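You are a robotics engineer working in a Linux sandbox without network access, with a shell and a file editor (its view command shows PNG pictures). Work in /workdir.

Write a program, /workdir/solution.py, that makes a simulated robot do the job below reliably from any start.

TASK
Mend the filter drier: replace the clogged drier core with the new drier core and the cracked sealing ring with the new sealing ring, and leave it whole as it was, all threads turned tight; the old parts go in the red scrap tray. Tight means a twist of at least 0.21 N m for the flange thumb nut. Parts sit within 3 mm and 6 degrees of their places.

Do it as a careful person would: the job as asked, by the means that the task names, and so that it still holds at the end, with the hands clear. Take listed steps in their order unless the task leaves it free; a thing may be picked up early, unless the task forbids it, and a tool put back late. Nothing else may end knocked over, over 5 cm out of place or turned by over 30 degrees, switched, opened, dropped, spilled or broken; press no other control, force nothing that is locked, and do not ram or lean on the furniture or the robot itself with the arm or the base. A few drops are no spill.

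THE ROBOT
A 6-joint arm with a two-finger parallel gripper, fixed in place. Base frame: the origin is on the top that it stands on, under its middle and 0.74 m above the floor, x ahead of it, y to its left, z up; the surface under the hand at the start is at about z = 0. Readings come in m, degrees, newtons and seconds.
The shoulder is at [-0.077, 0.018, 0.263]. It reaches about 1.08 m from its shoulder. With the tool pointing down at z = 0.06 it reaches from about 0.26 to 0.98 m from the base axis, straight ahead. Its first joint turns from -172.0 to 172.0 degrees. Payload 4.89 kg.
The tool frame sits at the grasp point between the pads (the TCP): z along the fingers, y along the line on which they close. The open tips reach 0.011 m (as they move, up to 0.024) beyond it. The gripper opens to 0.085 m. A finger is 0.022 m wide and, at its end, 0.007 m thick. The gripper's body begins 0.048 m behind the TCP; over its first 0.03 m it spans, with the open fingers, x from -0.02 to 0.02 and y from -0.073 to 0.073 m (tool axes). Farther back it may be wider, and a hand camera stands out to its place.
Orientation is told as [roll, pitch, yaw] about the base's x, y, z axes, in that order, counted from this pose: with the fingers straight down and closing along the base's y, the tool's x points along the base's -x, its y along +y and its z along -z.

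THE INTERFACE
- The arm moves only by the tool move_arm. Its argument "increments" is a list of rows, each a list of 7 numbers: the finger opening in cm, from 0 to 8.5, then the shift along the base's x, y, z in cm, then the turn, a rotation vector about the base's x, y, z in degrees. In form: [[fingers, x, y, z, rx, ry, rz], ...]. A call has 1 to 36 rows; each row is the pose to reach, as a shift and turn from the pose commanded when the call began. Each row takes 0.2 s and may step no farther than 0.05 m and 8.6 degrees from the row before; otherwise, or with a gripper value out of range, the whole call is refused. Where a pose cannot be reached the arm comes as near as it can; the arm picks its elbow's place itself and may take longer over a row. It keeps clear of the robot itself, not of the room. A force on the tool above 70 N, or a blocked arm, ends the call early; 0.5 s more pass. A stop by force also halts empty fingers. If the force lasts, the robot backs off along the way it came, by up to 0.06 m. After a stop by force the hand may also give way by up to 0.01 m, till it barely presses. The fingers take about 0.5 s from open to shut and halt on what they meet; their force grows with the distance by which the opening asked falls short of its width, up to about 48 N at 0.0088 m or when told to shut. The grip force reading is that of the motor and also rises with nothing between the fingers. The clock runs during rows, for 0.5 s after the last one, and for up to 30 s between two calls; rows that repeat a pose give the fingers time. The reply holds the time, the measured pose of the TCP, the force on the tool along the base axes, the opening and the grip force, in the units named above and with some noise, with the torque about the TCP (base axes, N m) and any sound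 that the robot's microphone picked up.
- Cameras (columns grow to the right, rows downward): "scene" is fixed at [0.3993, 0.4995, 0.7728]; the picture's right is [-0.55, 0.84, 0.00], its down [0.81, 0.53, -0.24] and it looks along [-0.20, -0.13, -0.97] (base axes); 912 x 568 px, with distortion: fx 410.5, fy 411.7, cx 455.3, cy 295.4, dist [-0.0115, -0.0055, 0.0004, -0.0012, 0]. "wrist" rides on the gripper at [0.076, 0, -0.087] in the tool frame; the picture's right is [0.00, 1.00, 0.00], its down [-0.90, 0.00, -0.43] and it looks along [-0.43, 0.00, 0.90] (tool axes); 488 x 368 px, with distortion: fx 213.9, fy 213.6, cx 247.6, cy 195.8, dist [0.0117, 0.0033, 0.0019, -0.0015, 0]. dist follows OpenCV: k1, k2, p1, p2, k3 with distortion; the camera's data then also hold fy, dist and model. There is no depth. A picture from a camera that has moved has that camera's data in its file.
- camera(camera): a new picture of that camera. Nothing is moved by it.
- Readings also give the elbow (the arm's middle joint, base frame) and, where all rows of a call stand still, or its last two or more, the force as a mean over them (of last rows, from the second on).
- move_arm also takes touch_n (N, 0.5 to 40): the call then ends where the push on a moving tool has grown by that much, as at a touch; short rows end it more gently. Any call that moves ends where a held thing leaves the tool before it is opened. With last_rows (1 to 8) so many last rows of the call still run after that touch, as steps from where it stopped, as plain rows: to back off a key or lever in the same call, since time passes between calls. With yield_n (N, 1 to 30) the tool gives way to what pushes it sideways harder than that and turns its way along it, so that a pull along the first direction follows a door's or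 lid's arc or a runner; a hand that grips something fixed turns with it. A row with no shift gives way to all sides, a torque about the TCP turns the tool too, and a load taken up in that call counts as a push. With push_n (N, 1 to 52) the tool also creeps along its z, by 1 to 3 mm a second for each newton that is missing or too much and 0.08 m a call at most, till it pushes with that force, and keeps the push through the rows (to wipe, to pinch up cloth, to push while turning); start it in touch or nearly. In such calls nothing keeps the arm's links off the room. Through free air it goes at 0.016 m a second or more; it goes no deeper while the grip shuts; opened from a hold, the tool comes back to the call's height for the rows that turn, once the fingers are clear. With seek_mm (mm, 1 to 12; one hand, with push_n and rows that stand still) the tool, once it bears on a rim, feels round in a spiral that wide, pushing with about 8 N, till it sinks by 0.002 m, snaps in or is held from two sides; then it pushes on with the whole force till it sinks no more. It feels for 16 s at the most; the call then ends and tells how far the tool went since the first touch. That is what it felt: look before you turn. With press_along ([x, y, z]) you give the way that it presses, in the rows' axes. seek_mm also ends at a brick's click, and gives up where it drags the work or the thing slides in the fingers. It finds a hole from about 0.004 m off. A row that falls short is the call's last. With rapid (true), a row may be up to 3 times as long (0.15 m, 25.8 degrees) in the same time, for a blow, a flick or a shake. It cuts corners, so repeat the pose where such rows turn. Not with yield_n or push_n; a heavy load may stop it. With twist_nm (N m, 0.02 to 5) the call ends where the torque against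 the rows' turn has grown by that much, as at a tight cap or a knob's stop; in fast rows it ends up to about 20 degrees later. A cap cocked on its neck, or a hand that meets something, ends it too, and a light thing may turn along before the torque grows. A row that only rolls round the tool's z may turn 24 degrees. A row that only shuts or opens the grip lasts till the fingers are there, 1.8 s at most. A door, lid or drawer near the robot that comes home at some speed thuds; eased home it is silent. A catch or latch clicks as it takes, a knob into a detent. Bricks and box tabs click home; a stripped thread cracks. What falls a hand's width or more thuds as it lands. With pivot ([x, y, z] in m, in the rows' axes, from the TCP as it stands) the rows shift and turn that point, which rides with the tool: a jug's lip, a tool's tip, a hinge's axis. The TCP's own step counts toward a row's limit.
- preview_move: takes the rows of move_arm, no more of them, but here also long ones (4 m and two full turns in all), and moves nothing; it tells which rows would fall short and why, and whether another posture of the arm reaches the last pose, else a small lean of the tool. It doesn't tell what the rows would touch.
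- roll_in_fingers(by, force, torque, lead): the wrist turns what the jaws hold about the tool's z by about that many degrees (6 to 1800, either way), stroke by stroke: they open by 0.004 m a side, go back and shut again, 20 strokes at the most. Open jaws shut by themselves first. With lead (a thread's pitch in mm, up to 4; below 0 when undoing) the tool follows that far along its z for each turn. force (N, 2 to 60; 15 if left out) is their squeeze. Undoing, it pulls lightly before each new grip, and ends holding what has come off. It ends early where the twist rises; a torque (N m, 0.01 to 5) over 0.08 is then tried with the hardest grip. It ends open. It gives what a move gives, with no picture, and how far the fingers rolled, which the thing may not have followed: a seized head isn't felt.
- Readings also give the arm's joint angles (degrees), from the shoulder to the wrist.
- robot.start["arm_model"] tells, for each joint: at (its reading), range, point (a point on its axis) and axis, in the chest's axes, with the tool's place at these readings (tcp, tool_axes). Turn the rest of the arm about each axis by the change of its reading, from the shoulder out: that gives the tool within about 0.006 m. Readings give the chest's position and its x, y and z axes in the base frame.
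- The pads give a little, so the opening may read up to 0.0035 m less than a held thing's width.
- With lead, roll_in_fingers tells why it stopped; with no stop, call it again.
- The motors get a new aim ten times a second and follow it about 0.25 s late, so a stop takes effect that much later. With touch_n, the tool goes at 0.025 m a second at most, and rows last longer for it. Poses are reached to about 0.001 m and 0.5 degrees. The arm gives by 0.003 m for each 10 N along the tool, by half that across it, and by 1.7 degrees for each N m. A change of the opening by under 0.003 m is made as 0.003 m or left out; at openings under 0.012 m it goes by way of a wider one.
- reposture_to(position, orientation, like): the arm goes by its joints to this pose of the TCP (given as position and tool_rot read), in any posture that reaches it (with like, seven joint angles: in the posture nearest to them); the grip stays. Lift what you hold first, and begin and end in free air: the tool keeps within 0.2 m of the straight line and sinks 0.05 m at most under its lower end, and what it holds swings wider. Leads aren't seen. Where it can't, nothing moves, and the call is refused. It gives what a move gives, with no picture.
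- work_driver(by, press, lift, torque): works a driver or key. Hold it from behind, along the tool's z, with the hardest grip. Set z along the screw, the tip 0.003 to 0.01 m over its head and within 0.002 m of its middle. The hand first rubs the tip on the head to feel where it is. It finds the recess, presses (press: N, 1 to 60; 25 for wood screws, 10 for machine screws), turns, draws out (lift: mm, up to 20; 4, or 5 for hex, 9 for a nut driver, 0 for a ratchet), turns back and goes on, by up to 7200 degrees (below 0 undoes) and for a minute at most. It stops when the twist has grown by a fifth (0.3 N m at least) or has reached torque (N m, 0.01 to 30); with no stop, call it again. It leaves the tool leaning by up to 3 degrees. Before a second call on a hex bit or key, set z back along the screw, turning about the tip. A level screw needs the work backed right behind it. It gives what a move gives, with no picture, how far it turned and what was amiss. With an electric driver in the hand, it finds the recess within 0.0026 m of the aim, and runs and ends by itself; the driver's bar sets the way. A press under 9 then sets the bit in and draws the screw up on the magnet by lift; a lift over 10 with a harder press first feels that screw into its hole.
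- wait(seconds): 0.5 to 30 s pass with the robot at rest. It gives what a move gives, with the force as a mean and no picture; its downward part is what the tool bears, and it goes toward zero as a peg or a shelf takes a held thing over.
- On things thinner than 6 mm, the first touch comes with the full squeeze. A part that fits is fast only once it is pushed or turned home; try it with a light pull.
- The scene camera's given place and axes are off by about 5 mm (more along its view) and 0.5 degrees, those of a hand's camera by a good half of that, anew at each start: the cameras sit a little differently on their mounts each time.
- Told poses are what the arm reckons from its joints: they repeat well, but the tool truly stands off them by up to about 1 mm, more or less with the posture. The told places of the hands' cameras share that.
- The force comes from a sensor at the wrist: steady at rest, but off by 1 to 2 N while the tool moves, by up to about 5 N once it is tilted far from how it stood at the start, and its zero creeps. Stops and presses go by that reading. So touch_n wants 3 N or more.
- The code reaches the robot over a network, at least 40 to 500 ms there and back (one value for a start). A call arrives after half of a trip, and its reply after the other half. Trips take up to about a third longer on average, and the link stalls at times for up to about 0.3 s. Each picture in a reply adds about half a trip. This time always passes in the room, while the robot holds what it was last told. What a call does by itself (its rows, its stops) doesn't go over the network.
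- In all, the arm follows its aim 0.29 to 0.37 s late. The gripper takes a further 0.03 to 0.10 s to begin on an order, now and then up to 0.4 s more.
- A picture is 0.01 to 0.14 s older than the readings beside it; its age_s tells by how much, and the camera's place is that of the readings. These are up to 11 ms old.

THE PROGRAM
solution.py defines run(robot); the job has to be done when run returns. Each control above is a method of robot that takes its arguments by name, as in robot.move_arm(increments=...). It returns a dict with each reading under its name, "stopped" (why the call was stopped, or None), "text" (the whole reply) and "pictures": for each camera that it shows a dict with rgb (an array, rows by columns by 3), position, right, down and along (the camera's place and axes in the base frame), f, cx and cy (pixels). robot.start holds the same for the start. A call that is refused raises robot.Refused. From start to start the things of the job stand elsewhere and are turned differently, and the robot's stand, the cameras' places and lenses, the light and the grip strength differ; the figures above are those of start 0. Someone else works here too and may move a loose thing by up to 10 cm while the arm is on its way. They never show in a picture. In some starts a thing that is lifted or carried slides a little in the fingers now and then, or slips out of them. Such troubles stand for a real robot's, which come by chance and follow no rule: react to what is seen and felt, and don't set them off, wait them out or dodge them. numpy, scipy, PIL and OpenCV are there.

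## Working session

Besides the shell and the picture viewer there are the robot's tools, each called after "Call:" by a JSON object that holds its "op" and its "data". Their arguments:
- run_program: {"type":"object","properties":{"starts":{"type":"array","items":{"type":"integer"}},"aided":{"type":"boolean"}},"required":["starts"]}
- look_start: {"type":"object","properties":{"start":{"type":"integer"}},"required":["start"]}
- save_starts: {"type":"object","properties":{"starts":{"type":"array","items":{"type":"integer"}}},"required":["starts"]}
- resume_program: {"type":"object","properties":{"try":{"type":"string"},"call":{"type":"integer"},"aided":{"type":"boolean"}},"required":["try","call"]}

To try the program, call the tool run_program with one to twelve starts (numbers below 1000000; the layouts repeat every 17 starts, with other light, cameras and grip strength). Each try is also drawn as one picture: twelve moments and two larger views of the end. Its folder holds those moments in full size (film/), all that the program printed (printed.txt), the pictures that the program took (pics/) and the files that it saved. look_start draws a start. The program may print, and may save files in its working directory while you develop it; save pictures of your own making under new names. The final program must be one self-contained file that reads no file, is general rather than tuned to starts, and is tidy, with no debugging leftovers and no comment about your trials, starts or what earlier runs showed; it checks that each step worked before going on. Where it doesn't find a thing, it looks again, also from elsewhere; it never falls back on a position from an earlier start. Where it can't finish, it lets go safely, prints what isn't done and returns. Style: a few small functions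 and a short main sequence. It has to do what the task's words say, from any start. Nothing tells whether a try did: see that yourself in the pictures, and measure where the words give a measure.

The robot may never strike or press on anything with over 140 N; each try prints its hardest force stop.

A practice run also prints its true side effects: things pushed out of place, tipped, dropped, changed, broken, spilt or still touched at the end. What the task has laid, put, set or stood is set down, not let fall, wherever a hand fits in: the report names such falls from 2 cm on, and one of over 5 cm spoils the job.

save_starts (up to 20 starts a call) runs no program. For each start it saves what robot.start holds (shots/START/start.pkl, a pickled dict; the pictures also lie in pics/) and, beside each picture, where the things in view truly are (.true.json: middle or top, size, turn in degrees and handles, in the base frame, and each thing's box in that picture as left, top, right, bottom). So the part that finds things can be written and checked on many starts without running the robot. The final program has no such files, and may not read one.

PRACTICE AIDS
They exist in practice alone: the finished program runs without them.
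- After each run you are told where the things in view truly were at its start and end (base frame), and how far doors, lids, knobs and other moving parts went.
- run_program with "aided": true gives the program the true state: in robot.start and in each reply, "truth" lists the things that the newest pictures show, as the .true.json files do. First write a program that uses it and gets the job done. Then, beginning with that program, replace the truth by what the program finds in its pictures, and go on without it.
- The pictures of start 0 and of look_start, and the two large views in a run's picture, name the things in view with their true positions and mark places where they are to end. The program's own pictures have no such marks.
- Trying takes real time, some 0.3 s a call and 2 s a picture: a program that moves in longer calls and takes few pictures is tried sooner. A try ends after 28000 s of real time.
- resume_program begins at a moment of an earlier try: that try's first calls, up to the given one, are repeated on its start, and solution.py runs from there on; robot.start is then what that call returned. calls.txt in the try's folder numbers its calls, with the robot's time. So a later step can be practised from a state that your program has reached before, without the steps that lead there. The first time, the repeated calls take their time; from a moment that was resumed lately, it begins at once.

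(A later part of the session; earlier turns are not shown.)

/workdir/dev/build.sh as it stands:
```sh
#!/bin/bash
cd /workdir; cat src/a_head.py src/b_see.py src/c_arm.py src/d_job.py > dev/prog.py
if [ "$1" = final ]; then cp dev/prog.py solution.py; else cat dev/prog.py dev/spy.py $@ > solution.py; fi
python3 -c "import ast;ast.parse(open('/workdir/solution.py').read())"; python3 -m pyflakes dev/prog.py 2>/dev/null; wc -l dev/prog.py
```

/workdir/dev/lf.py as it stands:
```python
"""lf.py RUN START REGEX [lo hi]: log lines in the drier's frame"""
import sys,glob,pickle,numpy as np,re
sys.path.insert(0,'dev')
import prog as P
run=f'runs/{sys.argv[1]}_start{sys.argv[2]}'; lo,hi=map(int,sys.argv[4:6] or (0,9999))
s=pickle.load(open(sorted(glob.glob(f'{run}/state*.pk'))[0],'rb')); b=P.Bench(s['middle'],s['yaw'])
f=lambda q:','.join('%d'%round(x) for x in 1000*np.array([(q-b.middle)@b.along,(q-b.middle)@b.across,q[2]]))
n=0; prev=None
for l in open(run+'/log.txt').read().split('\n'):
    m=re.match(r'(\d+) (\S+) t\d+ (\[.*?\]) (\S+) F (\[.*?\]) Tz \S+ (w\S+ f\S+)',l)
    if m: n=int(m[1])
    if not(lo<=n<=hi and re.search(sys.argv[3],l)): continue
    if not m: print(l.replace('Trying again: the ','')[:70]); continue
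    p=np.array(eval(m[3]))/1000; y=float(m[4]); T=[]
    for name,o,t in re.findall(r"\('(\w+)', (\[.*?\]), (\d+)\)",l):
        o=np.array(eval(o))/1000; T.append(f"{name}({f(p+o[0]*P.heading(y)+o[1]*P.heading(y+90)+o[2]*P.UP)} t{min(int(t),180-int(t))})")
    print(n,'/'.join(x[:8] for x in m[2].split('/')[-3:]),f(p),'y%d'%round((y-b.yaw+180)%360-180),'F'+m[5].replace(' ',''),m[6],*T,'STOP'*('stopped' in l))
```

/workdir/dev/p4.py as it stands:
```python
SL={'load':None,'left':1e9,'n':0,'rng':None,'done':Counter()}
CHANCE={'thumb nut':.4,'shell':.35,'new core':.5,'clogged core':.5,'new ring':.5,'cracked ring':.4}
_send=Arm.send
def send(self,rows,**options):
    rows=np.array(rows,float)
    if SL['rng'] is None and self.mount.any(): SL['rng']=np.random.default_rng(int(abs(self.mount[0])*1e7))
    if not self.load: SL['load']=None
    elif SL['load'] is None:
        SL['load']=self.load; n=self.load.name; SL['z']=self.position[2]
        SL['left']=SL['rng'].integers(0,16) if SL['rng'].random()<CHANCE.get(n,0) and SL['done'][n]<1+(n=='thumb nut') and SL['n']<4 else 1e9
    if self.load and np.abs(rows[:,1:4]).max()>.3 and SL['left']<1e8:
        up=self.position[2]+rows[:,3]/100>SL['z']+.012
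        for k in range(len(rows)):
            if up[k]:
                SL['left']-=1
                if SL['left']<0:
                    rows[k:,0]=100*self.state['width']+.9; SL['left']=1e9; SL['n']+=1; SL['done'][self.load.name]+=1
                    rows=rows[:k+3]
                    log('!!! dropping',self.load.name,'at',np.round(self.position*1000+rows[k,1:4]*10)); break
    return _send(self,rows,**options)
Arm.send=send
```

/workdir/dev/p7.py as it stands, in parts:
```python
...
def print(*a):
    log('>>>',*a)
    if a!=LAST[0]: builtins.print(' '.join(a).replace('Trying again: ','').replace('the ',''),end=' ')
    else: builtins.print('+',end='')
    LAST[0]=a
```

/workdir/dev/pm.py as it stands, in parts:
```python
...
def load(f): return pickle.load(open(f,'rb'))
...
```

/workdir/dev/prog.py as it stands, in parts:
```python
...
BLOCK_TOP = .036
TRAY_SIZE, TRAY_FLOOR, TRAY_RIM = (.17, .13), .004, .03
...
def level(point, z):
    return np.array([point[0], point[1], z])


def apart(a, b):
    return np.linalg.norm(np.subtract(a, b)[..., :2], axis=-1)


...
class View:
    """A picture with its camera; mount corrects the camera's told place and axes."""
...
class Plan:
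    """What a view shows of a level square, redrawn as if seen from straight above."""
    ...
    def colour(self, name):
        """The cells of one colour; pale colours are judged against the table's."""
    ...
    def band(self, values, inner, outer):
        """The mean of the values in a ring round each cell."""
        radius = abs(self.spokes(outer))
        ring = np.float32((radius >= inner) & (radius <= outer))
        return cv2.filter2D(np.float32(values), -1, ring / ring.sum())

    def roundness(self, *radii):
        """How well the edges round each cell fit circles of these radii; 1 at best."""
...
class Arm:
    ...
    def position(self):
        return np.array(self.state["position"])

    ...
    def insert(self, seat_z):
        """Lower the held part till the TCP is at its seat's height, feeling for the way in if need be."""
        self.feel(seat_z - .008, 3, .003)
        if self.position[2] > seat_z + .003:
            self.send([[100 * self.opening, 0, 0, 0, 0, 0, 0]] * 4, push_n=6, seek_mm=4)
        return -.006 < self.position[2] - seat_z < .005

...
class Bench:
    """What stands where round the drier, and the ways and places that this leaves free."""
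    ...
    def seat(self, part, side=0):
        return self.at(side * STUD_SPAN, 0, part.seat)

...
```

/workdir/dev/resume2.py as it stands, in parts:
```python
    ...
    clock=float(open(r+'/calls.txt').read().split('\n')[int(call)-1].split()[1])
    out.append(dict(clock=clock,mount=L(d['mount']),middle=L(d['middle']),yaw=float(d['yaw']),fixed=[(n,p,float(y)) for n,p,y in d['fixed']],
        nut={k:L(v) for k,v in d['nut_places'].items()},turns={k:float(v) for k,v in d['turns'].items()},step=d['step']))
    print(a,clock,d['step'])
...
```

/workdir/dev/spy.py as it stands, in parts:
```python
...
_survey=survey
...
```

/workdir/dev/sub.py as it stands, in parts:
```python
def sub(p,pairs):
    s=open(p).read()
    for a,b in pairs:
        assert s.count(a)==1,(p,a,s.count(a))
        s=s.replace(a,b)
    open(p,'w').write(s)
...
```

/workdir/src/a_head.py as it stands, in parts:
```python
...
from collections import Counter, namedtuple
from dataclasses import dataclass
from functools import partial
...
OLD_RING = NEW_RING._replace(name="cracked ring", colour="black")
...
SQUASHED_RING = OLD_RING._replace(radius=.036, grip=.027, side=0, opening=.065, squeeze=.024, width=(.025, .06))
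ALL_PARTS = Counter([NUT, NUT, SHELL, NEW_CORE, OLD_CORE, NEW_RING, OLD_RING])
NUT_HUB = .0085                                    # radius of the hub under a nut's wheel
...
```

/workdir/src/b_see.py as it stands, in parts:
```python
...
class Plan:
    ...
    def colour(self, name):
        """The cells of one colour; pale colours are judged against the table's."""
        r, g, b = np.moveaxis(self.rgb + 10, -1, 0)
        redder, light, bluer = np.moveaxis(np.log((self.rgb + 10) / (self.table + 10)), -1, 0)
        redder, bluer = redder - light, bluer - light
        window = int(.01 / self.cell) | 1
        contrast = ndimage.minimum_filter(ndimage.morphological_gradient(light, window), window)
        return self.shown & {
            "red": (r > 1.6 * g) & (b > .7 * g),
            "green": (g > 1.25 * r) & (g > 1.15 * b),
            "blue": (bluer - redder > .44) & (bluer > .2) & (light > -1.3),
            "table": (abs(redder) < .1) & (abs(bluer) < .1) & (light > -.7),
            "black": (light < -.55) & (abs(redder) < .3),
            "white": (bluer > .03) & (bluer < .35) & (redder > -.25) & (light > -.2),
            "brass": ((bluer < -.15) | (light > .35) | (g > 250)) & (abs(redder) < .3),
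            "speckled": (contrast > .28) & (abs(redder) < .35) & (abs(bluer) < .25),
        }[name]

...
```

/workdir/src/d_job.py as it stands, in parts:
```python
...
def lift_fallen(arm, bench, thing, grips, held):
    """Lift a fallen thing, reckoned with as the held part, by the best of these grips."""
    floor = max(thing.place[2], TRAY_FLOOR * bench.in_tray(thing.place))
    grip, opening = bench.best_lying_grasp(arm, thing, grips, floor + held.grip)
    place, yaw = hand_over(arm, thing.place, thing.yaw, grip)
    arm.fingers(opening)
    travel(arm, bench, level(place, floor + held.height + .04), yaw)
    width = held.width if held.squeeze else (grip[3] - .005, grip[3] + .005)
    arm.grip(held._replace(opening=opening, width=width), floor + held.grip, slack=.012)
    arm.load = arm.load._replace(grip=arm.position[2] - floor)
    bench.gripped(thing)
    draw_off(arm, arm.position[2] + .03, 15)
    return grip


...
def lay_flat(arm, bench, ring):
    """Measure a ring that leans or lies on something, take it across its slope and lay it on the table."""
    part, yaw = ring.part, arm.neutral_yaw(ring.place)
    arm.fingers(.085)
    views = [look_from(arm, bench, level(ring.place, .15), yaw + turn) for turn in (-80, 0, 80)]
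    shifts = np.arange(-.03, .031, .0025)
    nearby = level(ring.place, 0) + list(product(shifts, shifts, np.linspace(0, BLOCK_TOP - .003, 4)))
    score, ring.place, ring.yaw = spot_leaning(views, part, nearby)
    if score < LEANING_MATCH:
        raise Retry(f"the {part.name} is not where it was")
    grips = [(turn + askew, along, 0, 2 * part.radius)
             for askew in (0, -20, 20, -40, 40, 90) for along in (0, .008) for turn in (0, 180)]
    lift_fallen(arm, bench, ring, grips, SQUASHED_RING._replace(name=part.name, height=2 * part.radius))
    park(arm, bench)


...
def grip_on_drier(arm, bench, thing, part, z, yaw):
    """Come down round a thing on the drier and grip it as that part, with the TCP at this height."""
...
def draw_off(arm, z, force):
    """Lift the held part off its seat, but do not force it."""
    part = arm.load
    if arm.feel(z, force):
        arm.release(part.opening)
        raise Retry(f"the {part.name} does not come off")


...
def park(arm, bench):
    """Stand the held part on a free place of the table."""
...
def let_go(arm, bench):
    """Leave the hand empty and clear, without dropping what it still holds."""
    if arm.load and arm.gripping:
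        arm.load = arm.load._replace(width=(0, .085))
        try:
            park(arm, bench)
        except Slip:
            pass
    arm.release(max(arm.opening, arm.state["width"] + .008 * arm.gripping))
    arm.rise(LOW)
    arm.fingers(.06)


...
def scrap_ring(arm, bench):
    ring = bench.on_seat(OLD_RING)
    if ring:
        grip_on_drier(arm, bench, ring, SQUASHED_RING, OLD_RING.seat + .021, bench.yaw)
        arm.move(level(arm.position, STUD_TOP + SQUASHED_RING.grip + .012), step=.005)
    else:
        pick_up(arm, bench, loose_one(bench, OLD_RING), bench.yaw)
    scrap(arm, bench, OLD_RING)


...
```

```bash
cd /workdir && python3 dev/lf.py 058 529 'grip/|scrap_ri/move|let_go|park|rise' | cut -c1-120; grep -h 'scrap_ring/grip_on_drier/grip/fingers' runs/050_*/log.txt runs/044_*/log.txt | grep -o ' w[0-9.]* f[0-9]*' | tr '\n' ' '
python3 - <<'E'
import sys; sys.path.insert(0,'dev')
from sub import *
sub('src/d_job.py',[
("""    if arm.load and arm.gripping:
        arm.load = arm.load._replace(width=(0, .085))
        try:
            park(arm, bench)
        except Slip:
            pass
""","""    for put_down in (partial(park, arm, bench), partial(set_down, arm)):
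        if arm.load and arm.gripping:
            arm.load = arm.load._replace(width=(0, .085))
            with suppress(Retry):
                put_down()
"""),
("""        grip_on_drier(arm, bench, ring, SQUASHED_RING, OLD_RING.seat + .021, bench.yaw)
""","""        grip_on_drier(arm, bench, ring, SEATED_RING, OLD_RING.seat + .021, bench.yaw)
        arm.load = SQUASHED_RING                             # it gives as it comes off its seat
"""),
])
sub('src/a_head.py',[("from dataclasses","from contextlib import suppress\nfrom dataclasses"),
("ALL_PARTS =","SEATED_RING = SQUASHED_RING._replace(width=(.047, .06))\nALL_PARTS =")])
sub('dev/resume2.py',[("for n,p,y in d['fixed']],\n","for n,p,y in d['fixed'] if not(n in d['step'] and int(call)>d['n'])],\n")])
E
python3 dev/resume2.py 1 050:524:213 050:526:245 050:521:142 050:529:143 050:522:182 && dev/build.sh dev/state.py
```

```text
13 grip_on_/grip/feel 0,0,57 y0 F[0,0,0] w65.7 f0 
14 grip_on_/grip/fingers 0,0,58 y0 F[-1,0,3] w40.3 f44 
16 travel/rise/move 0,0,59 y0 F[2,1,-4] w40.3 f44 STOP
17 travel/rise/move 0,0,59 y0 F[1,2,-6] w40.3 f44 STOP
 w55.1 f37  w55.2 f35  w55.3 f45  w55.2 f42  w55.1 f34  w55.1 f35  w55.3 f40  w55.3 f40  w55.3 f35  w56.0 f35  w55.3 f39  w55.3 f39  w55.2 f48  w55.2 f48  w55.1 f44  w55.2 f48  w55.2 f44  w55.3 f38 050:524:213 684.6 fit the new ring
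050:526:245 675.6 fit the shell
050:521:142 549.2 scrap the cracked ring
050:529:143 502.4 scrap the cracked ring
050:522:182 573.8 scrap the cracked ring
1242 dev/prog.py
```

```bash
cd /workdir && python3 - <<'E'
import sys; sys.path.insert(0,'dev')
from sub import *
sub('src/d_job.py',[
("""        grip_on_drier(arm, bench, ring, SEATED_RING, OLD_RING.seat + .021, bench.yaw)
        arm.load = SQUASHED_RING                             # it gives as it comes off its seat
""","""        grip_on_drier(arm, bench, ring, SQUASHED_RING, OLD_RING.seat + .021, bench.yaw)
        if arm.state["width"] < 2 * OLD_RING.radius - .005:  # it is not round its seat, so it has to come easily
            draw_off(arm, arm.position[2] + .02, 15)
"""),
])
sub('src/a_head.py',[("SEATED_RING = SQUASHED_RING._replace(width=(.047, .06))\n","")])
E
dev/build.sh dev/state.py
```

```text
1242 dev/prog.py
```

Call:
{"op": "resume_program", "data": {"try": "050_start521", "call": 142, "aided": true}}

```text
start 521: the program ran to its end; ended at 835 s after 122 calls; force stops 0; side effects: none; picture: runs/059_start521/film.png
truly, at the start (base frame, m): new drier core middle [0.449, 0.035, 0.038], turned -163.0 degrees; new sealing ring middle [0.517, -0.395, 0.004], turned 1.0 degrees; drier shell middle [0.615, -0.219, 0.103], turned -45.0 degrees; flange thumb nut middle [0.576, -0.179, 0.058], turned -45.0 degrees; flange thumb nut middle [0.655, -0.259, 0.058], turned -45.0 degrees; cracked sealing ring middle [0.615, -0.219, 0.04], turned -45.0 degrees; scrap top [0.799, -0.403, 0.004], turned -45.0 degrees; drier leaflet middle [0.872, 0.038, 0.243], turned -45.0 degrees
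truly, at the end (base frame, m): new drier core middle [0.449, 0.035, 0.038], turned -163.0 degrees; new sealing ring middle [0.517, -0.395, 0.004], turned 1.0 degrees; drier shell middle [0.402, -0.262, 0.059], turned -45.0 degrees; flange thumb nut middle [0.568, 0.0, 0.008], turned -175.0 degrees; flange thumb nut middle [0.665, -0.354, 0.008], turned 77.0 degrees; clogged drier core middle [0.826, -0.429, 0.042], turned -46.0 degrees; cracked sealing ring middle [0.773, -0.378, 0.008], turned -22.0 degrees; scrap top [0.799, -0.403, 0.004], turned -45.0 degrees; drier leaflet middle [0.872, 0.038, 0.243], turned -45.0 degrees; red scrap tray middle [0.799, -0.403, 0.015], turned -45.0 degrees
Trying again: the cracked ring slipped.
Trying again: the cracked ring was not gripped.
Trying again: the cracked ring had to be put right.
Not done: take the near nut off, take the far nut off, take the shell off, scrap the clogged core, fit the new ring, fit the new core, fit the shell, tighten the far nut, tighten the near nut.
```

Call:
{"op": "resume_program", "data": {"try": "050_start529", "call": 143, "aided": true}}

```text
start 529: the program ran to its end; ended at 1107 s after 303 calls; force stops 0; side effects: none; picture: runs/060_start529/film.png
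truly, at the start (base frame, m): new drier core middle [0.11, 0.72, 0.038], turned 1.0 degrees; new sealing ring middle [0.31, 0.449, 0.004], turned -85.0 degrees; drier shell middle [0.22, 0.59, 0.103], turned 90.0 degrees; flange thumb nut middle [0.22, 0.534, 0.058], turned 90.0 degrees; flange thumb nut middle [0.22, 0.646, 0.058], turned 90.0 degrees; scrap top [0.22, 0.85, 0.004], turned 90.0 degrees; drier leaflet middle [-0.144, 0.59, 0.243], turned 90.0 degrees
truly, at the end (base frame, m): new drier core middle [0.11, 0.72, 0.038], turned 1.0 degrees; new sealing ring middle [0.31, 0.449, 0.004], turned -85.0 degrees; drier shell middle [0.4, 0.592, 0.059], turned 91.0 degrees; flange thumb nut middle [0.161, 0.459, 0.008], turned -130.0 degrees; flange thumb nut middle [0.211, 0.767, 0.011], turned -163.0 degrees; clogged drier core middle [0.218, 0.902, 0.042], turned 89.0 degrees; cracked sealing ring middle [0.218, 0.826, 0.008], turned 107.0 degrees; scrap top [0.219, 0.866, 0.004], turned 90.0 degrees; drier leaflet middle [-0.144, 0.59, 0.243], turned 90.0 degrees; red scrap tray middle [0.219, 0.866, 0.015], turned 90.0 degrees
Trying again: the thumb nut is not where it was.
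Trying again: the cracked ring was not gripped.
Trying again: the cracked ring was not gripped.
Trying again: the thumb nut is not where it was.
Trying again: the cracked ring was not gripped.
Trying again: the cracked ring was not gripped.
Trying again: the thumb nut was not gripped.
Trying again: the cracked ring was not gripped.
Trying again: the cracked ring was not gripped.
Trying again: the cracked ring has moved.
Not done: take the near nut off, take the far nut off, take the shell off, scrap the clogged core, fit the new ring, fit the new core, fit the shell, tighten the far nut, tighten the near nut.
```

```bash
cd /workdir && python3 dev/lf.py 059 521 'grip/|draw_off|set_down/f|>>>|!!!' | cut -c1-130; echo; python3 dev/lf.py 060 529 'grip/|draw_off|set_down/f|>>>|!!!' | cut -c1-130
```

```text
24 lift_fal/grip/feel 69,-5,60 y165 F[0,1,0] w85.2 f0 ring(72,-4,41 t21) 
25 lift_fal/grip/fingers 70,-5,62 y165 F[1,1,3] w55.7 f35 ring(70,-6,41 t21) 
26 lift_fal/draw_off/feel 69,-5,90 y165 F[0,1,0] w24.0 f0 ring(70,1,41 t18) STOP
>>> cracked ring slipped.
55 lift_fal/grip/feel 70,11,60 y-158 F[0,1,0] w85.2 f0 ring(68,2,40 t18) 
56 lift_fal/grip/fingers 70,11,60 y-158 F[0,1,2] w24.7 f1 ring(70,-7,41 t22) 
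>>> cracked ring was not gripped.
83 lift_fal/grip/feel 78,-7,49 y-15 F[0,1,0] w85.2 f0 ring(69,-8,41 t22) 
84 lift_fal/grip/fingers 77,-10,50 y-15 F[-7,-2,2] w57.1 f35 ring(69,-8,42 t22) 
85 lift_fal/draw_off/feel 77,-7,79 y-15 F[0,1,-1] w41.3 f32 ring(69,-5,59 t21) 
89 park/set_down/feel 91,120,36 y5 F[1,1,-1] w30.0 f20 ring(81,119,13 t17) STOP
>>> cracked ring had to be put right.
107 pick_up/grip/feel 76,142,28 y0 F[0,1,0] w20.4 f0 ring(79,118,4 t0) 
108 pick_up/grip/fingers 76,142,28 y0 F[0,1,0] w10.1 f13 ring(77,118,5 t0) 
112 scrap/set_down/feel 224,23,32 y0 F[0,1,0] w10.1 f13 ring(225,-1,8 t0) STOP
>>> Not done: take the near nut off, take the far nut off, take the sh

>>> thumb nut is not where it was.
55 lift_fal/grip/feel 145,14,41 y-30 F[-1,0,-1] w85.1 f0 nut(158,-8,8 t0) ring(143,9,22 t40) STOP
>>> cracked ring was not gripped.
77 lift_fal/grip/feel 150,18,48 y50 F[0,0,1] w65.4 f0 nut(158,-8,8 t0) ring(142,10,22 t40) STOP
>>> cracked ring was not gripped.
>>> thumb nut is not where it was.
131 lift_fal/grip/feel 147,16,27 y-20 F[-1,0,0] w85.1 f0 nut(159,-8,8 t0) ring(142,9,22 t40) 
132 lift_fal/grip/fingers 147,16,27 y-20 F[-1,1,0] w24.3 f0 nut(168,-2,8 t0) ring(152,23,28 t90) 
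>>> cracked ring was not gripped.
160 lift_fal/grip/feel 153,20,47 y50 F[-1,0,1] w65.4 f0 nut(168,-2,8 t0) ring(151,22,28 t90) STOP
>>> cracked ring was not gripped.
193 lift_fal/grip/feel 169,-3,50 y-22 F[0,0,1] w56.2 f0 nut(168,-2,8 t0) ring(151,22,28 t90) STOP
>>> thumb nut was not gripped.
229 lift_fal/grip/feel 147,13,48 y110 F[-1,1,0] w65.4 f0 nut(168,-2,8 t0) ring(151,22,28 t90) STOP
>>> cracked ring was not gripped.
258 lift_fal/grip/feel 158,33,34 y-20 F[-1,0,0] w65.4 f0 ring(151,23,28 t90) STOP
259 lift_fal/grip/fingers 158,32,34 y-20 F[-1,0,0] w24.3 f0 nut(176,9,11 t40) ring(141,32,28 t68) 
>>> cracked ring was not gripped.
>>> cracked ring has moved.
287 pick_up/grip/feel 131,33,27 y-20 F[-1,0,-1] w20.5 f0 ring(142,55,4 t0) 
288 pick_up/grip/fingers 131,33,28 y-20 F[-1,0,-1] w9.5 f30 ring(140,55,3 t0) 
293 scrap/set_down/feel 236,-22,32 y0 F[-1,0,0] w9.5 f29 ring(236,2,8 t0) STOP
>>> Not done: take the near nut off, take the far nut off, take the sh
```

```bash
cd /workdir && sed -i "s/rows\[k:,0\]=100\*self.state\['width'\]+.9;/rows[k:,0]=6.2 if self.load.squeeze>.02 else 100*self.state['width']+.9;/" dev/p4.py && grep -c '6.2 if' dev/p4.py && dev/build.sh dev/p4.py
```

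```text
1
1242 dev/prog.py
```

Call:
{"op": "run_program", "data": {"starts": [530,531,532,533,534,535,536,537,538,539,540,541], "aided": true}}

```text
start 530: the program ran to its end; ended at 1164 s after 394 calls; force stops 0; side effects: none; picture: runs/061_start530/film.png
truly, at the start (base frame, m): new drier core middle [0.524, 0.031, 0.038], turned 130.0 degrees; new sealing ring middle [0.391, -0.194, 0.004], turned -51.0 degrees; drier shell middle [0.615, -0.219, 0.103], turned -45.0 degrees; flange thumb nut middle [0.576, -0.179, 0.058], turned -45.0 degrees; flange thumb nut middle [0.655, -0.259, 0.058], turned -45.0 degrees; cracked sealing ring middle [0.615, -0.219, 0.04], turned -45.0 degrees; scrap top [0.799, -0.403, 0.004], turned -45.0 degrees
truly, at the end (base frame, m): new sealing ring middle [0.615, -0.219, 0.04], turned -60.0 degrees; drier shell middle [0.616, -0.219, 0.103], turned -46.0 degrees; flange thumb nut middle [0.576, -0.179, 0.058], turned -167.0 degrees; flange thumb nut middle [0.655, -0.259, 0.058], turned -92.0 degrees; clogged drier core middle [0.826, -0.425, 0.042], turned 153.0 degrees; cracked sealing ring middle [0.776, -0.375, 0.008], turned -45.0 degrees; scrap top [0.802, -0.402, 0.004], turned -45.0 degrees; drier leaflet middle [0.872, 0.038, 0.243], turned -45.0 degrees; red scrap tray middle [0.802, -0.402, 0.015], turned -45.0 degrees
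Trying again: the thumb nut slipped.
Trying again: the clogged core slipped.
Trying again: the clogged core had to be put right.
Trying again: the cracked ring slipped.
Trying again: the new ring slipped.
Trying again: the thumb nut was not gripped.
Done: the drier is mended and the old parts are in the tray.

start 531: the program ran to its end; ended at 1148 s after 375 calls; force stops 0; side effects: none; picture: runs/061_start531/film.png
truly, at the start (base frame, m): new drier core middle [0.558, -0.041, 0.038], turned 5.0 degrees; new sealing ring middle [0.541, -0.275, 0.004], turned 27.0 degrees; drier shell middle [0.615, -0.219, 0.103], turned -45.0 degrees; flange thumb nut middle [0.576, -0.179, 0.058], turned -45.0 degrees; flange thumb nut middle [0.655, -0.259, 0.058], turned -45.0 degrees; scrap top [0.799, -0.403, 0.004], turned -45.0 degrees; drier leaflet middle [0.872, 0.038, 0.243], turned -45.0 degrees
truly, at the end (base frame, m): drier shell middle [0.615, -0.219, 0.103], turned -45.0 degrees; flange thumb nut middle [0.576, -0.179, 0.058], turned 148.0 degrees; flange thumb nut middle [0.655, -0.259, 0.058], turned -36.0 degrees; clogged drier core middle [0.814, -0.418, 0.042], turned -56.0 degrees; cracked sealing ring middle [0.775, -0.38, 0.008], turned -45.0 degrees; scrap top [0.8, -0.404, 0.004], turned -45.0 degrees; drier leaflet middle [0.872, 0.038, 0.243], turned -45.0 degrees; red scrap tray middle [0.8, -0.404, 0.015], turned -45.0 degrees
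Trying again: the thumb nut slipped.
Trying again: the thumb nut slipped.
Trying again: the clogged core slipped.
Trying again: the clogged core had to be put right.
Trying again: the cracked ring slipped.
Done: the drier is mended and the old parts are in the tray.

start 532: the program ran to its end; ended at 1720 s after 600 calls; force stops 1, the hardest at 70 N; side effects: none; picture: runs/061_start532/film.png
truly, at the start (base frame, m): new drier core middle [0.245, 0.713, 0.038], turned 121.0 degrees; new sealing ring middle [0.357, 0.615, 0.004], turned 154.0 degrees; drier shell middle [0.17, 0.59, 0.103], turned 90.0 degrees; flange thumb nut middle [0.17, 0.534, 0.058], turned 90.0 degrees; flange thumb nut middle [0.17, 0.646, 0.058], turned 90.0 degrees; scrap top [0.17, 0.85, 0.004], turned 90.0 degrees; drier leaflet middle [-0.194, 0.59, 0.243], turned 90.0 degrees
truly, at the end (base frame, m): new drier core middle [0.245, 0.713, 0.038], turned 121.0 degrees; new sealing ring middle [0.357, 0.615, 0.004], turned 154.0 degrees; drier shell middle [0.314, 0.518, 0.029], turned 70.0 degrees; flange thumb nut middle [0.14, 0.428, 0.008], turned -122.0 degrees; flange thumb nut middle [0.089, 0.761, 0.014], turned -158.0 degrees; clogged drier core middle [0.17, 0.888, 0.042], turned 91.0 degrees; cracked sealing ring middle [0.133, 0.656, 0.027], turned 118.0 degrees; scrap top [0.17, 0.85, 0.004], turned 90.0 degrees; red scrap tray middle [0.17, 0.85, 0.015], turned 90.0 degrees
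Trying again: the thumb nut slipped.
Trying again: the thumb nut slipped.
Trying again: the shell slipped.
Trying again: the cracked ring slipped.
Trying again: the cracked ring slipped.
Trying again: the cracked ring was not gripped.
Trying again: the cracked ring slipped.
Trying again: the cracked ring does not come off.
Trying again: the cracked ring does not come off.
Trying again: the cracked ring does not come off.
Trying again: the cracked ring was not gripped.
Trying again: the cracked ring was not gripped.
Trying again: the cracked ring slipped.
Trying again: the cracked ring was not gripped.
Trying again: the cracked ring was not gripped.
Trying again: the cracked ring was not gripped.
Trying again: the cracked ring slipped.
Trying again: the cracked ring was not gripped.
Trying again: the cracked ring was not gripped.
Stopped: no try to scrap the cracked ring worked.
Not done: scrap the cracked ring, fit the new ring, fit the new core, fit the shell, tighten the far nut, tighten the near nut.

start 533: the program ran to its end; ended at 1195 s after 340 calls; force stops 0; side effects: none; picture: runs/061_start533/film.png
truly, at the start (base frame, m): new drier core middle [0.167, -0.403, 0.038], turned 62.0 degrees; new sealing ring middle [0.36, -0.432, 0.004], turned -55.0 degrees; drier shell middle [0.28, -0.59, 0.103], turned -90.0 degrees; flange thumb nut middle [0.28, -0.534, 0.058], turned -90.0 degrees; flange thumb nut middle [0.28, -0.646, 0.058], turned -90.0 degrees; scrap top [0.28, -0.85, 0.004], turned -90.0 degrees; drier leaflet middle [0.644, -0.59, 0.243], turned -90.0 degrees
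truly, at the end (base frame, m): drier shell middle [0.279, -0.589, 0.103], turned -90.0 degrees; flange thumb nut middle [0.28, -0.534, 0.058], turned 42.0 degrees; flange thumb nut middle [0.28, -0.646, 0.058], turned -106.0 degrees; clogged drier core middle [0.279, -0.877, 0.042], turned -91.0 degrees; cracked sealing ring middle [0.28, -0.807, 0.008], turned -110.0 degrees; scrap top [0.28, -0.85, 0.004], turned -90.0 degrees; drier leaflet middle [0.644, -0.59, 0.243], turned -90.0 degrees; red scrap tray middle [0.28, -0.85, 0.015], turned -90.0 degrees
Trying again: the thumb nut slipped.
Trying again: the thumb nut slipped.
Trying again: the clogged core slipped.
Trying again: the cracked ring slipped.
Trying again: the cracked ring slipped.
Done: the drier is mended and the old parts are in the tray.

start 534: the program ran to its end; ended at 1338 s after 477 calls; force stops 0; side effects: none; picture: runs/061_start534/film.png
truly, at the start (base frame, m): new drier core middle [0.535, 0.033, 0.038], turned 52.0 degrees; new sealing ring middle [0.346, -0.185, 0.004], turned -106.0 degrees; drier shell middle [0.615, -0.219, 0.103], turned -45.0 degrees; flange thumb nut middle [0.576, -0.179, 0.058], turned -45.0 degrees; flange thumb nut middle [0.655, -0.259, 0.058], turned -45.0 degrees; cracked sealing ring middle [0.615, -0.219, 0.04], turned -45.0 degrees; scrap top [0.799, -0.403, 0.004], turned -45.0 degrees
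truly, at the end (base frame, m): new sealing ring middle [0.615, -0.219, 0.04], turned -108.0 degrees; drier shell middle [0.616, -0.219, 0.103], turned -45.0 degrees; flange thumb nut middle [0.576, -0.179, 0.058], turned 115.0 degrees; flange thumb nut middle [0.655, -0.259, 0.058], turned 114.0 degrees; clogged drier core middle [0.829, -0.43, 0.042], turned -45.0 degrees; cracked sealing ring middle [0.774, -0.378, 0.008], turned 137.0 degrees; scrap top [0.8, -0.403, 0.004], turned -45.0 degrees; drier leaflet middle [0.87, 0.04, 0.243], turned -45.0 degrees; red scrap tray middle [0.8, -0.403, 0.015], turned -45.0 degrees
Trying again: the thumb nut slipped.
Trying again: the shell slipped.
Trying again: the cracked ring slipped.
Trying again: the cracked ring had to be put right.
Trying again: the lying thumb nut was not gripped.
Trying again: the thumb nut slipped.
Done: the drier is mended and the old parts are in the tray.

start 535: the program ran to its end; ended at 1120 s after 386 calls; force stops 0; side effects: none; picture: runs/061_start535/film.png
truly, at the start (base frame, m): new drier core middle [0.299, 0.362, 0.038], turned 174.0 degrees; new sealing ring middle [0.071, 0.396, 0.004], turned -91.0 degrees; drier shell middle [0.22, 0.54, 0.103], turned 90.0 degrees; flange thumb nut middle [0.22, 0.484, 0.058], turned 90.0 degrees; flange thumb nut middle [0.22, 0.596, 0.058], turned 90.0 degrees; scrap top [0.22, 0.8, 0.004], turned 90.0 degrees; drier leaflet middle [-0.14, 0.542, 0.243], turned 92.0 degrees
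truly, at the end (base frame, m): drier shell middle [0.22, 0.541, 0.103], turned 90.0 degrees; flange thumb nut middle [0.22, 0.484, 0.058], turned -75.0 degrees; flange thumb nut middle [0.22, 0.596, 0.058], turned 19.0 degrees; clogged drier core middle [0.219, 0.836, 0.042], turned 90.0 degrees; cracked sealing ring middle [0.219, 0.762, 0.008], turned 90.0 degrees; scrap top [0.22, 0.8, 0.004], turned 90.0 degrees; drier leaflet middle [-0.14, 0.542, 0.243], turned 92.0 degrees; red scrap tray middle [0.22, 0.8, 0.015], turned 90.0 degrees
Trying again: the thumb nut slipped.
Trying again: the new ring slipped.
Trying again: the thumb nut had to be put right.
Trying again: the thumb nut slipped.
Done: the drier is mended and the old parts are in the tray.

start 536: the program ran to its end; ended at 1128 s after 362 calls; force stops 0; side effects: none; picture: runs/061_start536/film.png
truly, at the start (base frame, m): new drier core middle [0.3, -0.419, 0.038], turned 22.0 degrees; new sealing ring middle [0.306, -0.302, 0.004], turned -102.0 degrees; drier shell middle [0.28, -0.59, 0.103], turned -90.0 degrees; flange thumb nut middle [0.28, -0.534, 0.058], turned -90.0 degrees; flange thumb nut middle [0.28, -0.646, 0.058], turned -90.0 degrees; scrap top [0.28, -0.85, 0.004], turned -90.0 degrees
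truly, at the end (base frame, m): drier shell middle [0.28, -0.59, 0.103], turned -89.0 degrees; flange thumb nut middle [0.28, -0.534, 0.058], turned 85.0 degrees; flange thumb nut middle [0.28, -0.646, 0.058], turned 86.0 degrees; clogged drier core middle [0.283, -0.877, 0.042], turned 81.0 degrees; cracked sealing ring middle [0.282, -0.813, 0.008], turned -90.0 degrees; scrap top [0.281, -0.854, 0.004], turned -90.0 degrees; drier leaflet middle [0.644, -0.59, 0.243], turned -90.0 degrees; red scrap tray middle [0.281, -0.854, 0.015], turned -90.0 degrees
Trying again: the thumb nut slipped.
Trying again: the clogged core slipped.
Trying again: the clogged core had to be put right.
Done: the drier is mended and the old parts are in the tray.

start 537: the program ran to its end; ended at 1277 s after 458 calls; force stops 0; side effects: none; picture: runs/061_start537/film.png
truly, at the start (base frame, m): new drier core middle [0.46, -0.487, 0.038], turned 164.0 degrees; new sealing ring middle [0.414, -0.334, 0.004], turned -111.0 degrees; drier shell middle [0.28, -0.59, 0.103], turned -90.0 degrees; flange thumb nut middle [0.28, -0.534, 0.058], turned -90.0 degrees; flange thumb nut middle [0.28, -0.646, 0.058], turned -90.0 degrees; scrap top [0.28, -0.85, 0.004], turned -90.0 degrees; drier leaflet middle [0.644, -0.59, 0.243], turned -90.0 degrees
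truly, at the end (base frame, m): drier shell middle [0.281, -0.59, 0.103], turned 90.0 degrees; flange thumb nut middle [0.28, -0.534, 0.058], turned 147.0 degrees; flange thumb nut middle [0.28, -0.646, 0.058], turned 45.0 degrees; clogged drier core middle [0.282, -0.876, 0.042], turned -90.0 degrees; cracked sealing ring middle [0.282, -0.808, 0.008], turned -90.0 degrees; scrap top [0.28, -0.85, 0.004], turned -90.0 degrees; drier leaflet middle [0.644, -0.59, 0.243], turned -90.0 degrees; red scrap tray middle [0.28, -0.85, 0.015], turned -90.0 degrees
Trying again: the clogged core slipped.
Trying again: the new ring slipped.
Trying again: the new ring slipped.
Trying again: the new core slipped.
Trying again: the new core had to be put right.
Trying again: the shell slipped.
Trying again: the shell had to be put right.
Done: the drier is mended and the old parts are in the tray.

start 538: the program ran to its end; ended at 1108 s after 348 calls; force stops 0; side effects: none; picture: runs/061_start538/film.png
truly, at the start (base frame, m): new drier core middle [0.449, 0.035, 0.038], turned -163.0 degrees; new sealing ring middle [0.517, -0.395, 0.004], turned 1.0 degrees; drier shell middle [0.615, -0.219, 0.103], turned -45.0 degrees; flange thumb nut middle [0.576, -0.179, 0.058], turned -45.0 degrees; flange thumb nut middle [0.655, -0.259, 0.058], turned -45.0 degrees; scrap top [0.799, -0.403, 0.004], turned -45.0 degrees
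truly, at the end (base frame, m): drier shell middle [0.616, -0.219, 0.103], turned -45.0 degrees; flange thumb nut middle [0.576, -0.179, 0.058], turned -20.0 degrees; flange thumb nut middle [0.655, -0.259, 0.058], turned -10.0 degrees; clogged drier core middle [0.826, -0.429, 0.042], turned -46.0 degrees; cracked sealing ring middle [0.772, -0.376, 0.008], turned -43.0 degrees; scrap top [0.799, -0.403, 0.004], turned -45.0 degrees; drier leaflet middle [0.872, 0.038, 0.243], turned -45.0 degrees; red scrap tray middle [0.799, -0.403, 0.015], turned -45.0 degrees
Trying again: the thumb nut slipped.
Trying again: the thumb nut slipped.
Trying again: the clogged core slipped.
Trying again: the cracked ring slipped.
Done: the drier is mended and the old parts are in the tray.

start 539: the program ran to its end; ended at 1171 s after 429 calls; force stops 0; side effects: none; picture: runs/061_start539/film.png
truly, at the start (base frame, m): new drier core middle [0.012, 0.477, 0.038], turned -160.0 degrees; new sealing ring middle [0.291, 0.524, 0.004], turned 2.0 degrees; drier shell middle [0.17, 0.54, 0.103], turned 90.0 degrees; flange thumb nut middle [0.17, 0.484, 0.058], turned 90.0 degrees; flange thumb nut middle [0.17, 0.596, 0.058], turned 90.0 degrees; scrap top [0.17, 0.8, 0.004], turned 90.0 degrees; drier leaflet middle [-0.194, 0.54, 0.243], turned 90.0 degrees
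truly, at the end (base frame, m): drier shell middle [0.17, 0.54, 0.103], turned 91.0 degrees; flange thumb nut middle [0.17, 0.484, 0.058], turned -32.0 degrees; flange thumb nut middle [0.17, 0.596, 0.058], turned 116.0 degrees; clogged drier core middle [0.17, 0.845, 0.042], turned 90.0 degrees; cracked sealing ring middle [0.17, 0.771, 0.008], turned 91.0 degrees; scrap top [0.17, 0.812, 0.004], turned 91.0 degrees; drier leaflet middle [-0.194, 0.54, 0.243], turned 90.0 degrees; red scrap tray middle [0.17, 0.812, 0.015], turned 91.0 degrees
Trying again: the cracked ring slipped.
Trying again: the new ring slipped.
Trying again: the shell slipped.
Trying again: the thumb nut slipped.
Trying again: the thumb nut had to be put right.
Done: the drier is mended and the old parts are in the tray.

start 540: the program ran to its end; ended at 1434 s after 545 calls; force stops 0; side effects: none; picture: runs/061_start540/film.png
truly, at the start (base frame, m): new drier core middle [0.271, -0.395, 0.038], turned -151.0 degrees; new sealing ring middle [0.111, -0.59, 0.004], turned 174.0 degrees; drier shell middle [0.28, -0.59, 0.103], turned -90.0 degrees; flange thumb nut middle [0.28, -0.534, 0.058], turned -90.0 degrees; flange thumb nut middle [0.28, -0.646, 0.058], turned -90.0 degrees; scrap top [0.28, -0.85, 0.004], turned -90.0 degrees; drier leaflet middle [0.644, -0.59, 0.243], turned -90.0 degrees
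truly, at the end (base frame, m): drier shell middle [0.28, -0.589, 0.103], turned 90.0 degrees; flange thumb nut middle [0.28, -0.534, 0.058], turned -32.0 degrees; flange thumb nut middle [0.28, -0.646, 0.058], turned 79.0 degrees; clogged drier core middle [0.28, -0.876, 0.042], turned 148.0 degrees; cracked sealing ring middle [0.282, -0.809, 0.008], turned -90.0 degrees; scrap top [0.28, -0.85, 0.004], turned -90.0 degrees; drier leaflet middle [0.644, -0.59, 0.243], turned -90.0 degrees; red scrap tray middle [0.28, -0.85, 0.015], turned -90.0 degrees
Trying again: the clogged core slipped.
Trying again: the clogged core had to be put right.
Trying again: the new ring slipped.
Trying again: the new ring slipped.
Trying again: the new core slipped.
Trying again: the new core had to be put right.
Trying again: the shell slipped.
Trying again: the shell was not gripped.
Trying again: the shell had to be put right.
Trying again: the thumb nut has moved.
Done: the drier is mended and the old parts are in the tray.

start 541: the program ran to its end; ended at 1179 s after 440 calls; force stops 0; side effects: none; picture: runs/061_start541/film.png
truly, at the start (base frame, m): new drier core middle [0.266, 0.396, 0.038], turned 37.0 degrees; new sealing ring middle [0.169, 0.33, 0.004], turned -84.0 degrees; drier shell middle [0.17, 0.49, 0.103], turned 90.0 degrees; flange thumb nut middle [0.17, 0.434, 0.058], turned 90.0 degrees; flange thumb nut middle [0.17, 0.546, 0.058], turned 90.0 degrees; scrap top [0.17, 0.75, 0.004], turned 90.0 degrees; drier leaflet middle [-0.181, 0.488, 0.243], turned 90.0 degrees; red scrap tray middle [0.17, 0.75, 0.015], turned 90.0 degrees
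truly, at the end (base frame, m): drier shell middle [0.17, 0.49, 0.103], turned 90.0 degrees; flange thumb nut middle [0.17, 0.434, 0.058], turned -157.0 degrees; flange thumb nut middle [0.17, 0.546, 0.058], turned -18.0 degrees; clogged drier core middle [0.169, 0.791, 0.042], turned 90.0 degrees; cracked sealing ring middle [0.17, 0.715, 0.008], turned 90.0 degrees; scrap top [0.17, 0.755, 0.004], turned 89.0 degrees; drier leaflet middle [-0.181, 0.488, 0.243], turned 90.0 degrees; red scrap tray middle [0.17, 0.755, 0.015], turned 89.0 degrees
Trying again: the thumb nut slipped.
Trying again: the shell slipped.
Trying again: the shell had to be put right.
Trying again: the thumb nut slipped.
Trying again: the thumb nut was not gripped.
Trying again: the thumb nut had to be put right.
Done: the drier is mended and the old parts are in the tray.
```

```bash
cd /workdir; python3 dev/lf.py 061 532 'grip/|draw_off|set_down/f|>>>|!!!' 170 420 | cut -c1-130; grep -n 'force' runs/061_start532/log.txt | cut -c1-260 | head -3
```

```text
178 lift_fal/grip/feel 64,2,60 y110 F[-1,-1,0] w85.3 f0 ring(66,1,40 t0) 
179 lift_fal/grip/fingers 64,2,60 y110 F[-1,-1,1] w56.4 f38 ring(65,0,40 t1) 
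180 lift_fal/draw_off/feel 64,2,89 y110 F[-1,-1,0] w24.0 f0 ring(65,1,40 t0) STOP
>>> cracked ring slipped.
210 lift_fal/grip/feel 68,3,60 y-170 F[-1,0,0] w85.3 f0 ring(65,1,40 t0) 
211 lift_fal/grip/fingers 68,6,67 y-170 F[-7,-3,13] w25.7 f6 ring(67,-7,40 t0) 
>>> cracked ring was not gripped.
240 lift_fal/grip/feel 62,-9,60 y70 F[-1,-1,0] w85.3 f0 ring(66,-9,40 t0) 
241 lift_fal/grip/fingers 58,-6,60 y70 F[-7,-13,5] w26.5 f10 ring(72,-10,48 t0) 
242 lift_fal/draw_off/feel 57,-5,65 y70 F[-3,-3,2] w24.3 f1 ring(71,-11,50 t1) STOP
>>> cracked ring slipped.
261 grip_on_/grip/feel 3,1,57 y0 F[-2,-1,0] w64.8 f0 
262 grip_on_/grip/fingers 3,0,58 y0 F[0,-1,3] w40.5 f38 
263 scrap_ri/draw_off/feel 3,0,58 y0 F[0,0,0] w40.5 f38 STOP
264 draw_off/release/fingers 2,0,58 y0 F[-1,0,0] w65.1 f0 
>>> cracked ring does not come off.
283 grip_on_/grip/feel 2,1,56 y0 F[-1,0,-1] w65.1 f0 
284 grip_on_/grip/fingers 3,0,58 y0 F[1,-1,2] w40.5 f38 
285 scrap_ri/draw_off/feel 3,0,58 y0 F[4,2,-2] w40.5 f38 STOP
286 draw_off/release/fingers 3,1,58 y0 F[0,-1,0] w65.1 f0 
>>> cracked ring does not come off.
305 grip_on_/grip/feel 3,0,56 y0 F[-1,-1,0] w65.1 f0 
306 grip_on_/grip/fingers 3,0,59 y0 F[0,-2,4] w40.5 f38 
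307 scrap_ri/draw_off/feel 3,0,58 y0 F[2,-1,0] w40.5 f38 STOP
308 draw_off/release/fingers 3,0,58 y0 F[-1,-1,0] w65.1 f0 
>>> cracked ring does not come off.
337 lift_fal/grip/feel 70,-15,60 y147 F[-1,-1,0] w84.8 f0 ring(65,-7,40 t0) 
338 lift_fal/grip/fingers 70,-16,63 y147 F[0,-3,6] w25.9 f5 ring(68,1,41 t15) 
>>> cracked ring was not gripped.
369 lift_fal/grip/feel 75,1,61 y172 F[-1,-1,1] w84.8 f0 ring(69,6,42 t23) 
370 lift_fal/grip/fingers 77,-3,64 y173 F[4,2,6] w23.2 f1 ring(62,14,47 t28) STOP
>>> cracked ring was not gripped.
398 lift_fal/grip/feel 54,21,60 y90 F[-2,0,1] w85.3 f0 ring(60,14,44 t12) 
399 lift_fal/grip/fingers 54,21,65 y90 F[-2,-4,10] w56.7 f38 ring(54,15,44 t11) 
400 lift_fal/draw_off/feel 54,21,90 y90 F[-1,0,-1] w23.5 f0 ring(62,7,40 t0) STOP
>>> cracked ring slipped.
139:124 scrap_core/scrap/set_down/feel t485 [169.6, 887.5, 59.3] 90 F [-2, 0, 1] Tz 0.0 w37.3 f37 [('core', [1, 0, -17], 0)] ['stopped in row 22: the force on the tool changed by as much as was asked; the commanded po']
266:242 scrap_ring/pick_up/lay_flat/lift_fallen/draw_off/feel t783 [175.0, 646.8, 64.7] 160 F [-3, -3, 2] Tz 0.02 w24.3 f1 [('ring', [0, -15, -15], 1)] ['stopped in row 4: the force on the tool changed by as much as was asked; the commanded pos']
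289:263 scrap_ring/draw_off/feel t843 [170.1, 592.5, 58.2] 90 F [0, 0, 0] Tz -0.14 w40.5 f38  ['stopped in row 3: the force on the tool changed by as much as was asked; the commanded pos']
```

```bash
cd /workdir && cat > dev/t_seat.py <<'E'
import sys,glob,pickle,numpy as np
sys.path.insert(0,'dev')
import prog as P
def score(view,part,guess,reach,foot):
    plan=P.Plan(view,P.level(guess,foot+part.height),reach+part.radius,.001)
    face=part.bore+.001,part.radius-.001
    r,b=plan.roundness(part.radius,part.bore),plan.band(plan.colour(part.colour),*face)
    s=r*b*(plan.offset<reach); i=np.unravel_index(s.argmax(),s.shape)
    return s[i],r[i],b[i],plan.band(plan.colour('blue'),*face)[i]
rows=[]
for run in sorted(glob.glob('runs/061_*')+glob.glob('runs/050_*')):
    S=[pickle.load(open(f,'rb')) for f in sorted(glob.glob(run+'/state*.pk'))]; b=P.Bench(S[0]['middle'],S[0]['yaw'])
    n={s['step']:s['n'] for s in S}; lo,hi=n['scrap the cracked ring']-1,n.get('fit the new ring',9999)
    on,off=[],[]
    for f in sorted(glob.glob(run+'/p*_survey.pkl')):
        k=int(f.split('/p')[-1][:3])
        if not lo<=k<=hi or len(off)>25: continue
        d=pickle.load(open(f,'rb')); v=P.View(d['pic'],d['mount'])
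        t=[a for a in d['truth'] if a['name']=='cracked sealing ring']
        seated=bool(t) and P.apart(t[0]['centre'],b.middle)<.016
        (on if seated else off).append((*np.round(score(v,P.OLD_RING,b.seat(P.OLD_RING),.016,P.OLD_RING.seat),2).tolist(),k))
    print(run[-3:],'on',min(on,default=None),'off',max(off,default=None),len(off))
E
python3 dev/t_seat.py
```

```text
520 on (0.4, 0.42, 0.96, 0.0, 148) off (0.05, 0.26, 0.19, 0.72, 167) 1
521 on (0.44, 0.45, 0.98, 0.0, 131) off (0.13, 0.29, 0.44, 0.79, 149) 26
522 on (0.41, 0.41, 1.0, 0.01, 172) off (0.14, 0.27, 0.5, 0.87, 267) 23
523 on (0.39, 0.4, 0.97, -0.0, 140) off (0.05, 0.25, 0.2, 0.74, 153) 3
524 on (0.35, 0.35, 1.0, 0.02, 181) off (0.13, 0.22, 0.59, 0.89, 206) 5
525 on (0.56, 0.57, 0.99, -0.0, 187) off (0.02, 0.15, 0.16, 0.61, 217) 1
526 on (0.42, 0.43, 0.96, 0.04, 138) off (0.07, 0.25, 0.26, 0.79, 157) 1
527 on (0.4, 0.41, 0.98, -0.0, 142) off (0.14, 0.31, 0.46, 0.91, 172) 2
528 on (0.4, 0.4, 1.0, 0.03, 147) off (0.17, 0.25, 0.69, 0.75, 169) 2
529 on (0.52, 0.52, 1.0, 0.0, 132) off (0.21, 0.31, 0.7, 0.84, 406) 26
530 on (0.36, 0.37, 0.98, 0.02, 195) off (0.06, 0.23, 0.25, 0.76, 217) 2
531 on (0.41, 0.42, 0.97, 0.02, 190) off (0.05, 0.24, 0.22, 0.8, 226) 2
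532 on (0.38, 0.39, 0.97, 0.12, 141) off (0.24, 0.29, 0.82, 0.85, 254) 26
533 on (0.36, 0.38, 0.96, 0.05, 179) off (0.05, 0.24, 0.21, 0.79, 198) 1
534 on (0.47, 0.47, 1.0, 0.0, 160) off (0.07, 0.33, 0.2, 0.78, 178) 9
535 on (0.41, 0.41, 1.0, 0.0, 119) off (0.04, 0.26, 0.15, 0.71, 138) 1
536 on (0.41, 0.42, 0.97, 0.05, 192) off (0.05, 0.25, 0.19, 0.74, 211) 1
537 on (0.39, 0.4, 0.98, 0.05, 145) off (0.04, 0.25, 0.17, 0.77, 164) 1
538 on (0.42, 0.42, 0.99, 0.0, 162) off (0.06, 0.25, 0.22, 0.75, 179) 4
539 on (0.34, 0.34, 1.0, 0.01, 143) off (0.03, 0.24, 0.13, 0.66, 164) 1
540 on (0.36, 0.37, 0.98, 0.05, 187) off (0.05, 0.23, 0.24, 0.76, 206) 1
541 on None off (0.42, 0.43, 0.99, -0.0, 116) 2
```

```bash
cd /workdir && python3 - <<'E'
import sys; sys.path.insert(0,'dev')
from sub import *
sub('src/b_see.py',[('"black": (light < -.55) & (abs(redder) < .3),','"black": (light < -.55) & (abs(redder) < .3) & ~blue,'),
('"blue": (bluer - redder > .44) & (bluer > .2) & (light > -1.3),','"blue": blue,'),
("""        return self.shown & {
""","""        blue = (bluer - redder > .44) & (bluer > .2) & (light > -1.3)
        return self.shown & {
""")])
sub('src/d_job.py',[("floor = max(thing.place[2], TRAY_FLOOR","floor = max(thing.place[2] - .005, TRAY_FLOOR"),
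("""    grips = [(turn + askew, along, 0, 2 * part.radius)
             for askew in (0, -20, 20, -40, 40, 90) for along in (0, .008) for turn in (0, 180)]
""","""    askews = (0, -20, 20, -40, 40, 90) if ring.place[2] < BLOCK_TOP / 2 else [bench.yaw - ring.yaw]
    grips = [(turn + askew, along, 0, 2 * part.radius) for askew in askews for along in (0, .008) for turn in (0, 180)]
""")])
E
python3 dev/lf.py 061 532 'let_go|>>>' 141 160 | head -5;  dev/build.sh; python3 dev/t_seat.py | cut -c1-80 | awk '{print $1,$3,$9}' | tr '\n' ' '
```

```text
>>> cracked ring slipped.
150 let_go/release/fingers 185,0,120 y0 F[-1,-1,0] w62.4 f0 
151 let_go/rise/move 184,0,200 y0 F[-1,-1,0] w62.4 f0 
152 let_go/fingers 184,0,200 y0 F[-1,-1,0] w59.1 f0 
1243 dev/prog.py
520 (0.4, (0.04, 521 (0.44, (0.06, 522 (0.41, (0.06, 523 (0.39, (0.05, 524 (0.34, (0.06, 525 (0.56, (0.0, 526 (0.41, (0.04, 527 (0.4, (0.05, 528 (0.39, (0.06, 529 (0.52, (0.08, 530 (0.35, (0.04, 531 (0.4, (0.04, 532 (0.33, (0.06, 533 (0.35, (0.03, 534 (0.47, (0.04, 535 (0.41, (0.04, 536 (0.39, (0.04, 537 (0.37, (0.03, 538 (0.41, (0.04, 539 (0.34, (0.03, 540 (0.34, (0.04, 541 None 116) 
```

```bash
cd /workdir && python3 dev/resume2.py 1 061:532:152 050:521:142 && dev/build.sh dev/state.py
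```

```text
061:532:152 551.7 scrap the cracked ring
050:521:142 549.2 scrap the cracked ring
1243 dev/prog.py
```

Call:
{"op": "resume_program", "data": {"try": "061_start532", "call": 152, "aided": true}}

```text
start 532: the program ran to its end; ended at 761 s after 81 calls; force stops 0; side effects: none; picture: runs/062_start532/film.png
truly, at the start (base frame, m): new drier core middle [0.245, 0.713, 0.038], turned 121.0 degrees; new sealing ring middle [0.357, 0.615, 0.004], turned 154.0 degrees; drier shell middle [0.17, 0.59, 0.103], turned 90.0 degrees; flange thumb nut middle [0.17, 0.534, 0.058], turned 90.0 degrees; flange thumb nut middle [0.17, 0.646, 0.058], turned 90.0 degrees; scrap top [0.17, 0.85, 0.004], turned 90.0 degrees; drier leaflet middle [-0.194, 0.59, 0.243], turned 90.0 degrees
truly, at the end (base frame, m): new drier core middle [0.245, 0.713, 0.038], turned 121.0 degrees; new sealing ring middle [0.357, 0.615, 0.004], turned 154.0 degrees; drier shell middle [0.314, 0.518, 0.029], turned 70.0 degrees; flange thumb nut middle [0.14, 0.428, 0.008], turned -122.0 degrees; flange thumb nut middle [0.089, 0.761, 0.014], turned -158.0 degrees; clogged drier core middle [0.17, 0.888, 0.042], turned 91.0 degrees; cracked sealing ring middle [0.169, 0.811, 0.008], turned 121.0 degrees; scrap top [0.17, 0.85, 0.004], turned 90.0 degrees; red scrap tray middle [0.17, 0.85, 0.015], turned 90.0 degrees
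Trying again: the cracked ring had to be put right.
Not done: take the near nut off, take the far nut off, take the shell off, scrap the clogged core, fit the new ring, fit the new core, fit the shell, tighten the far nut, tighten the near nut.
```

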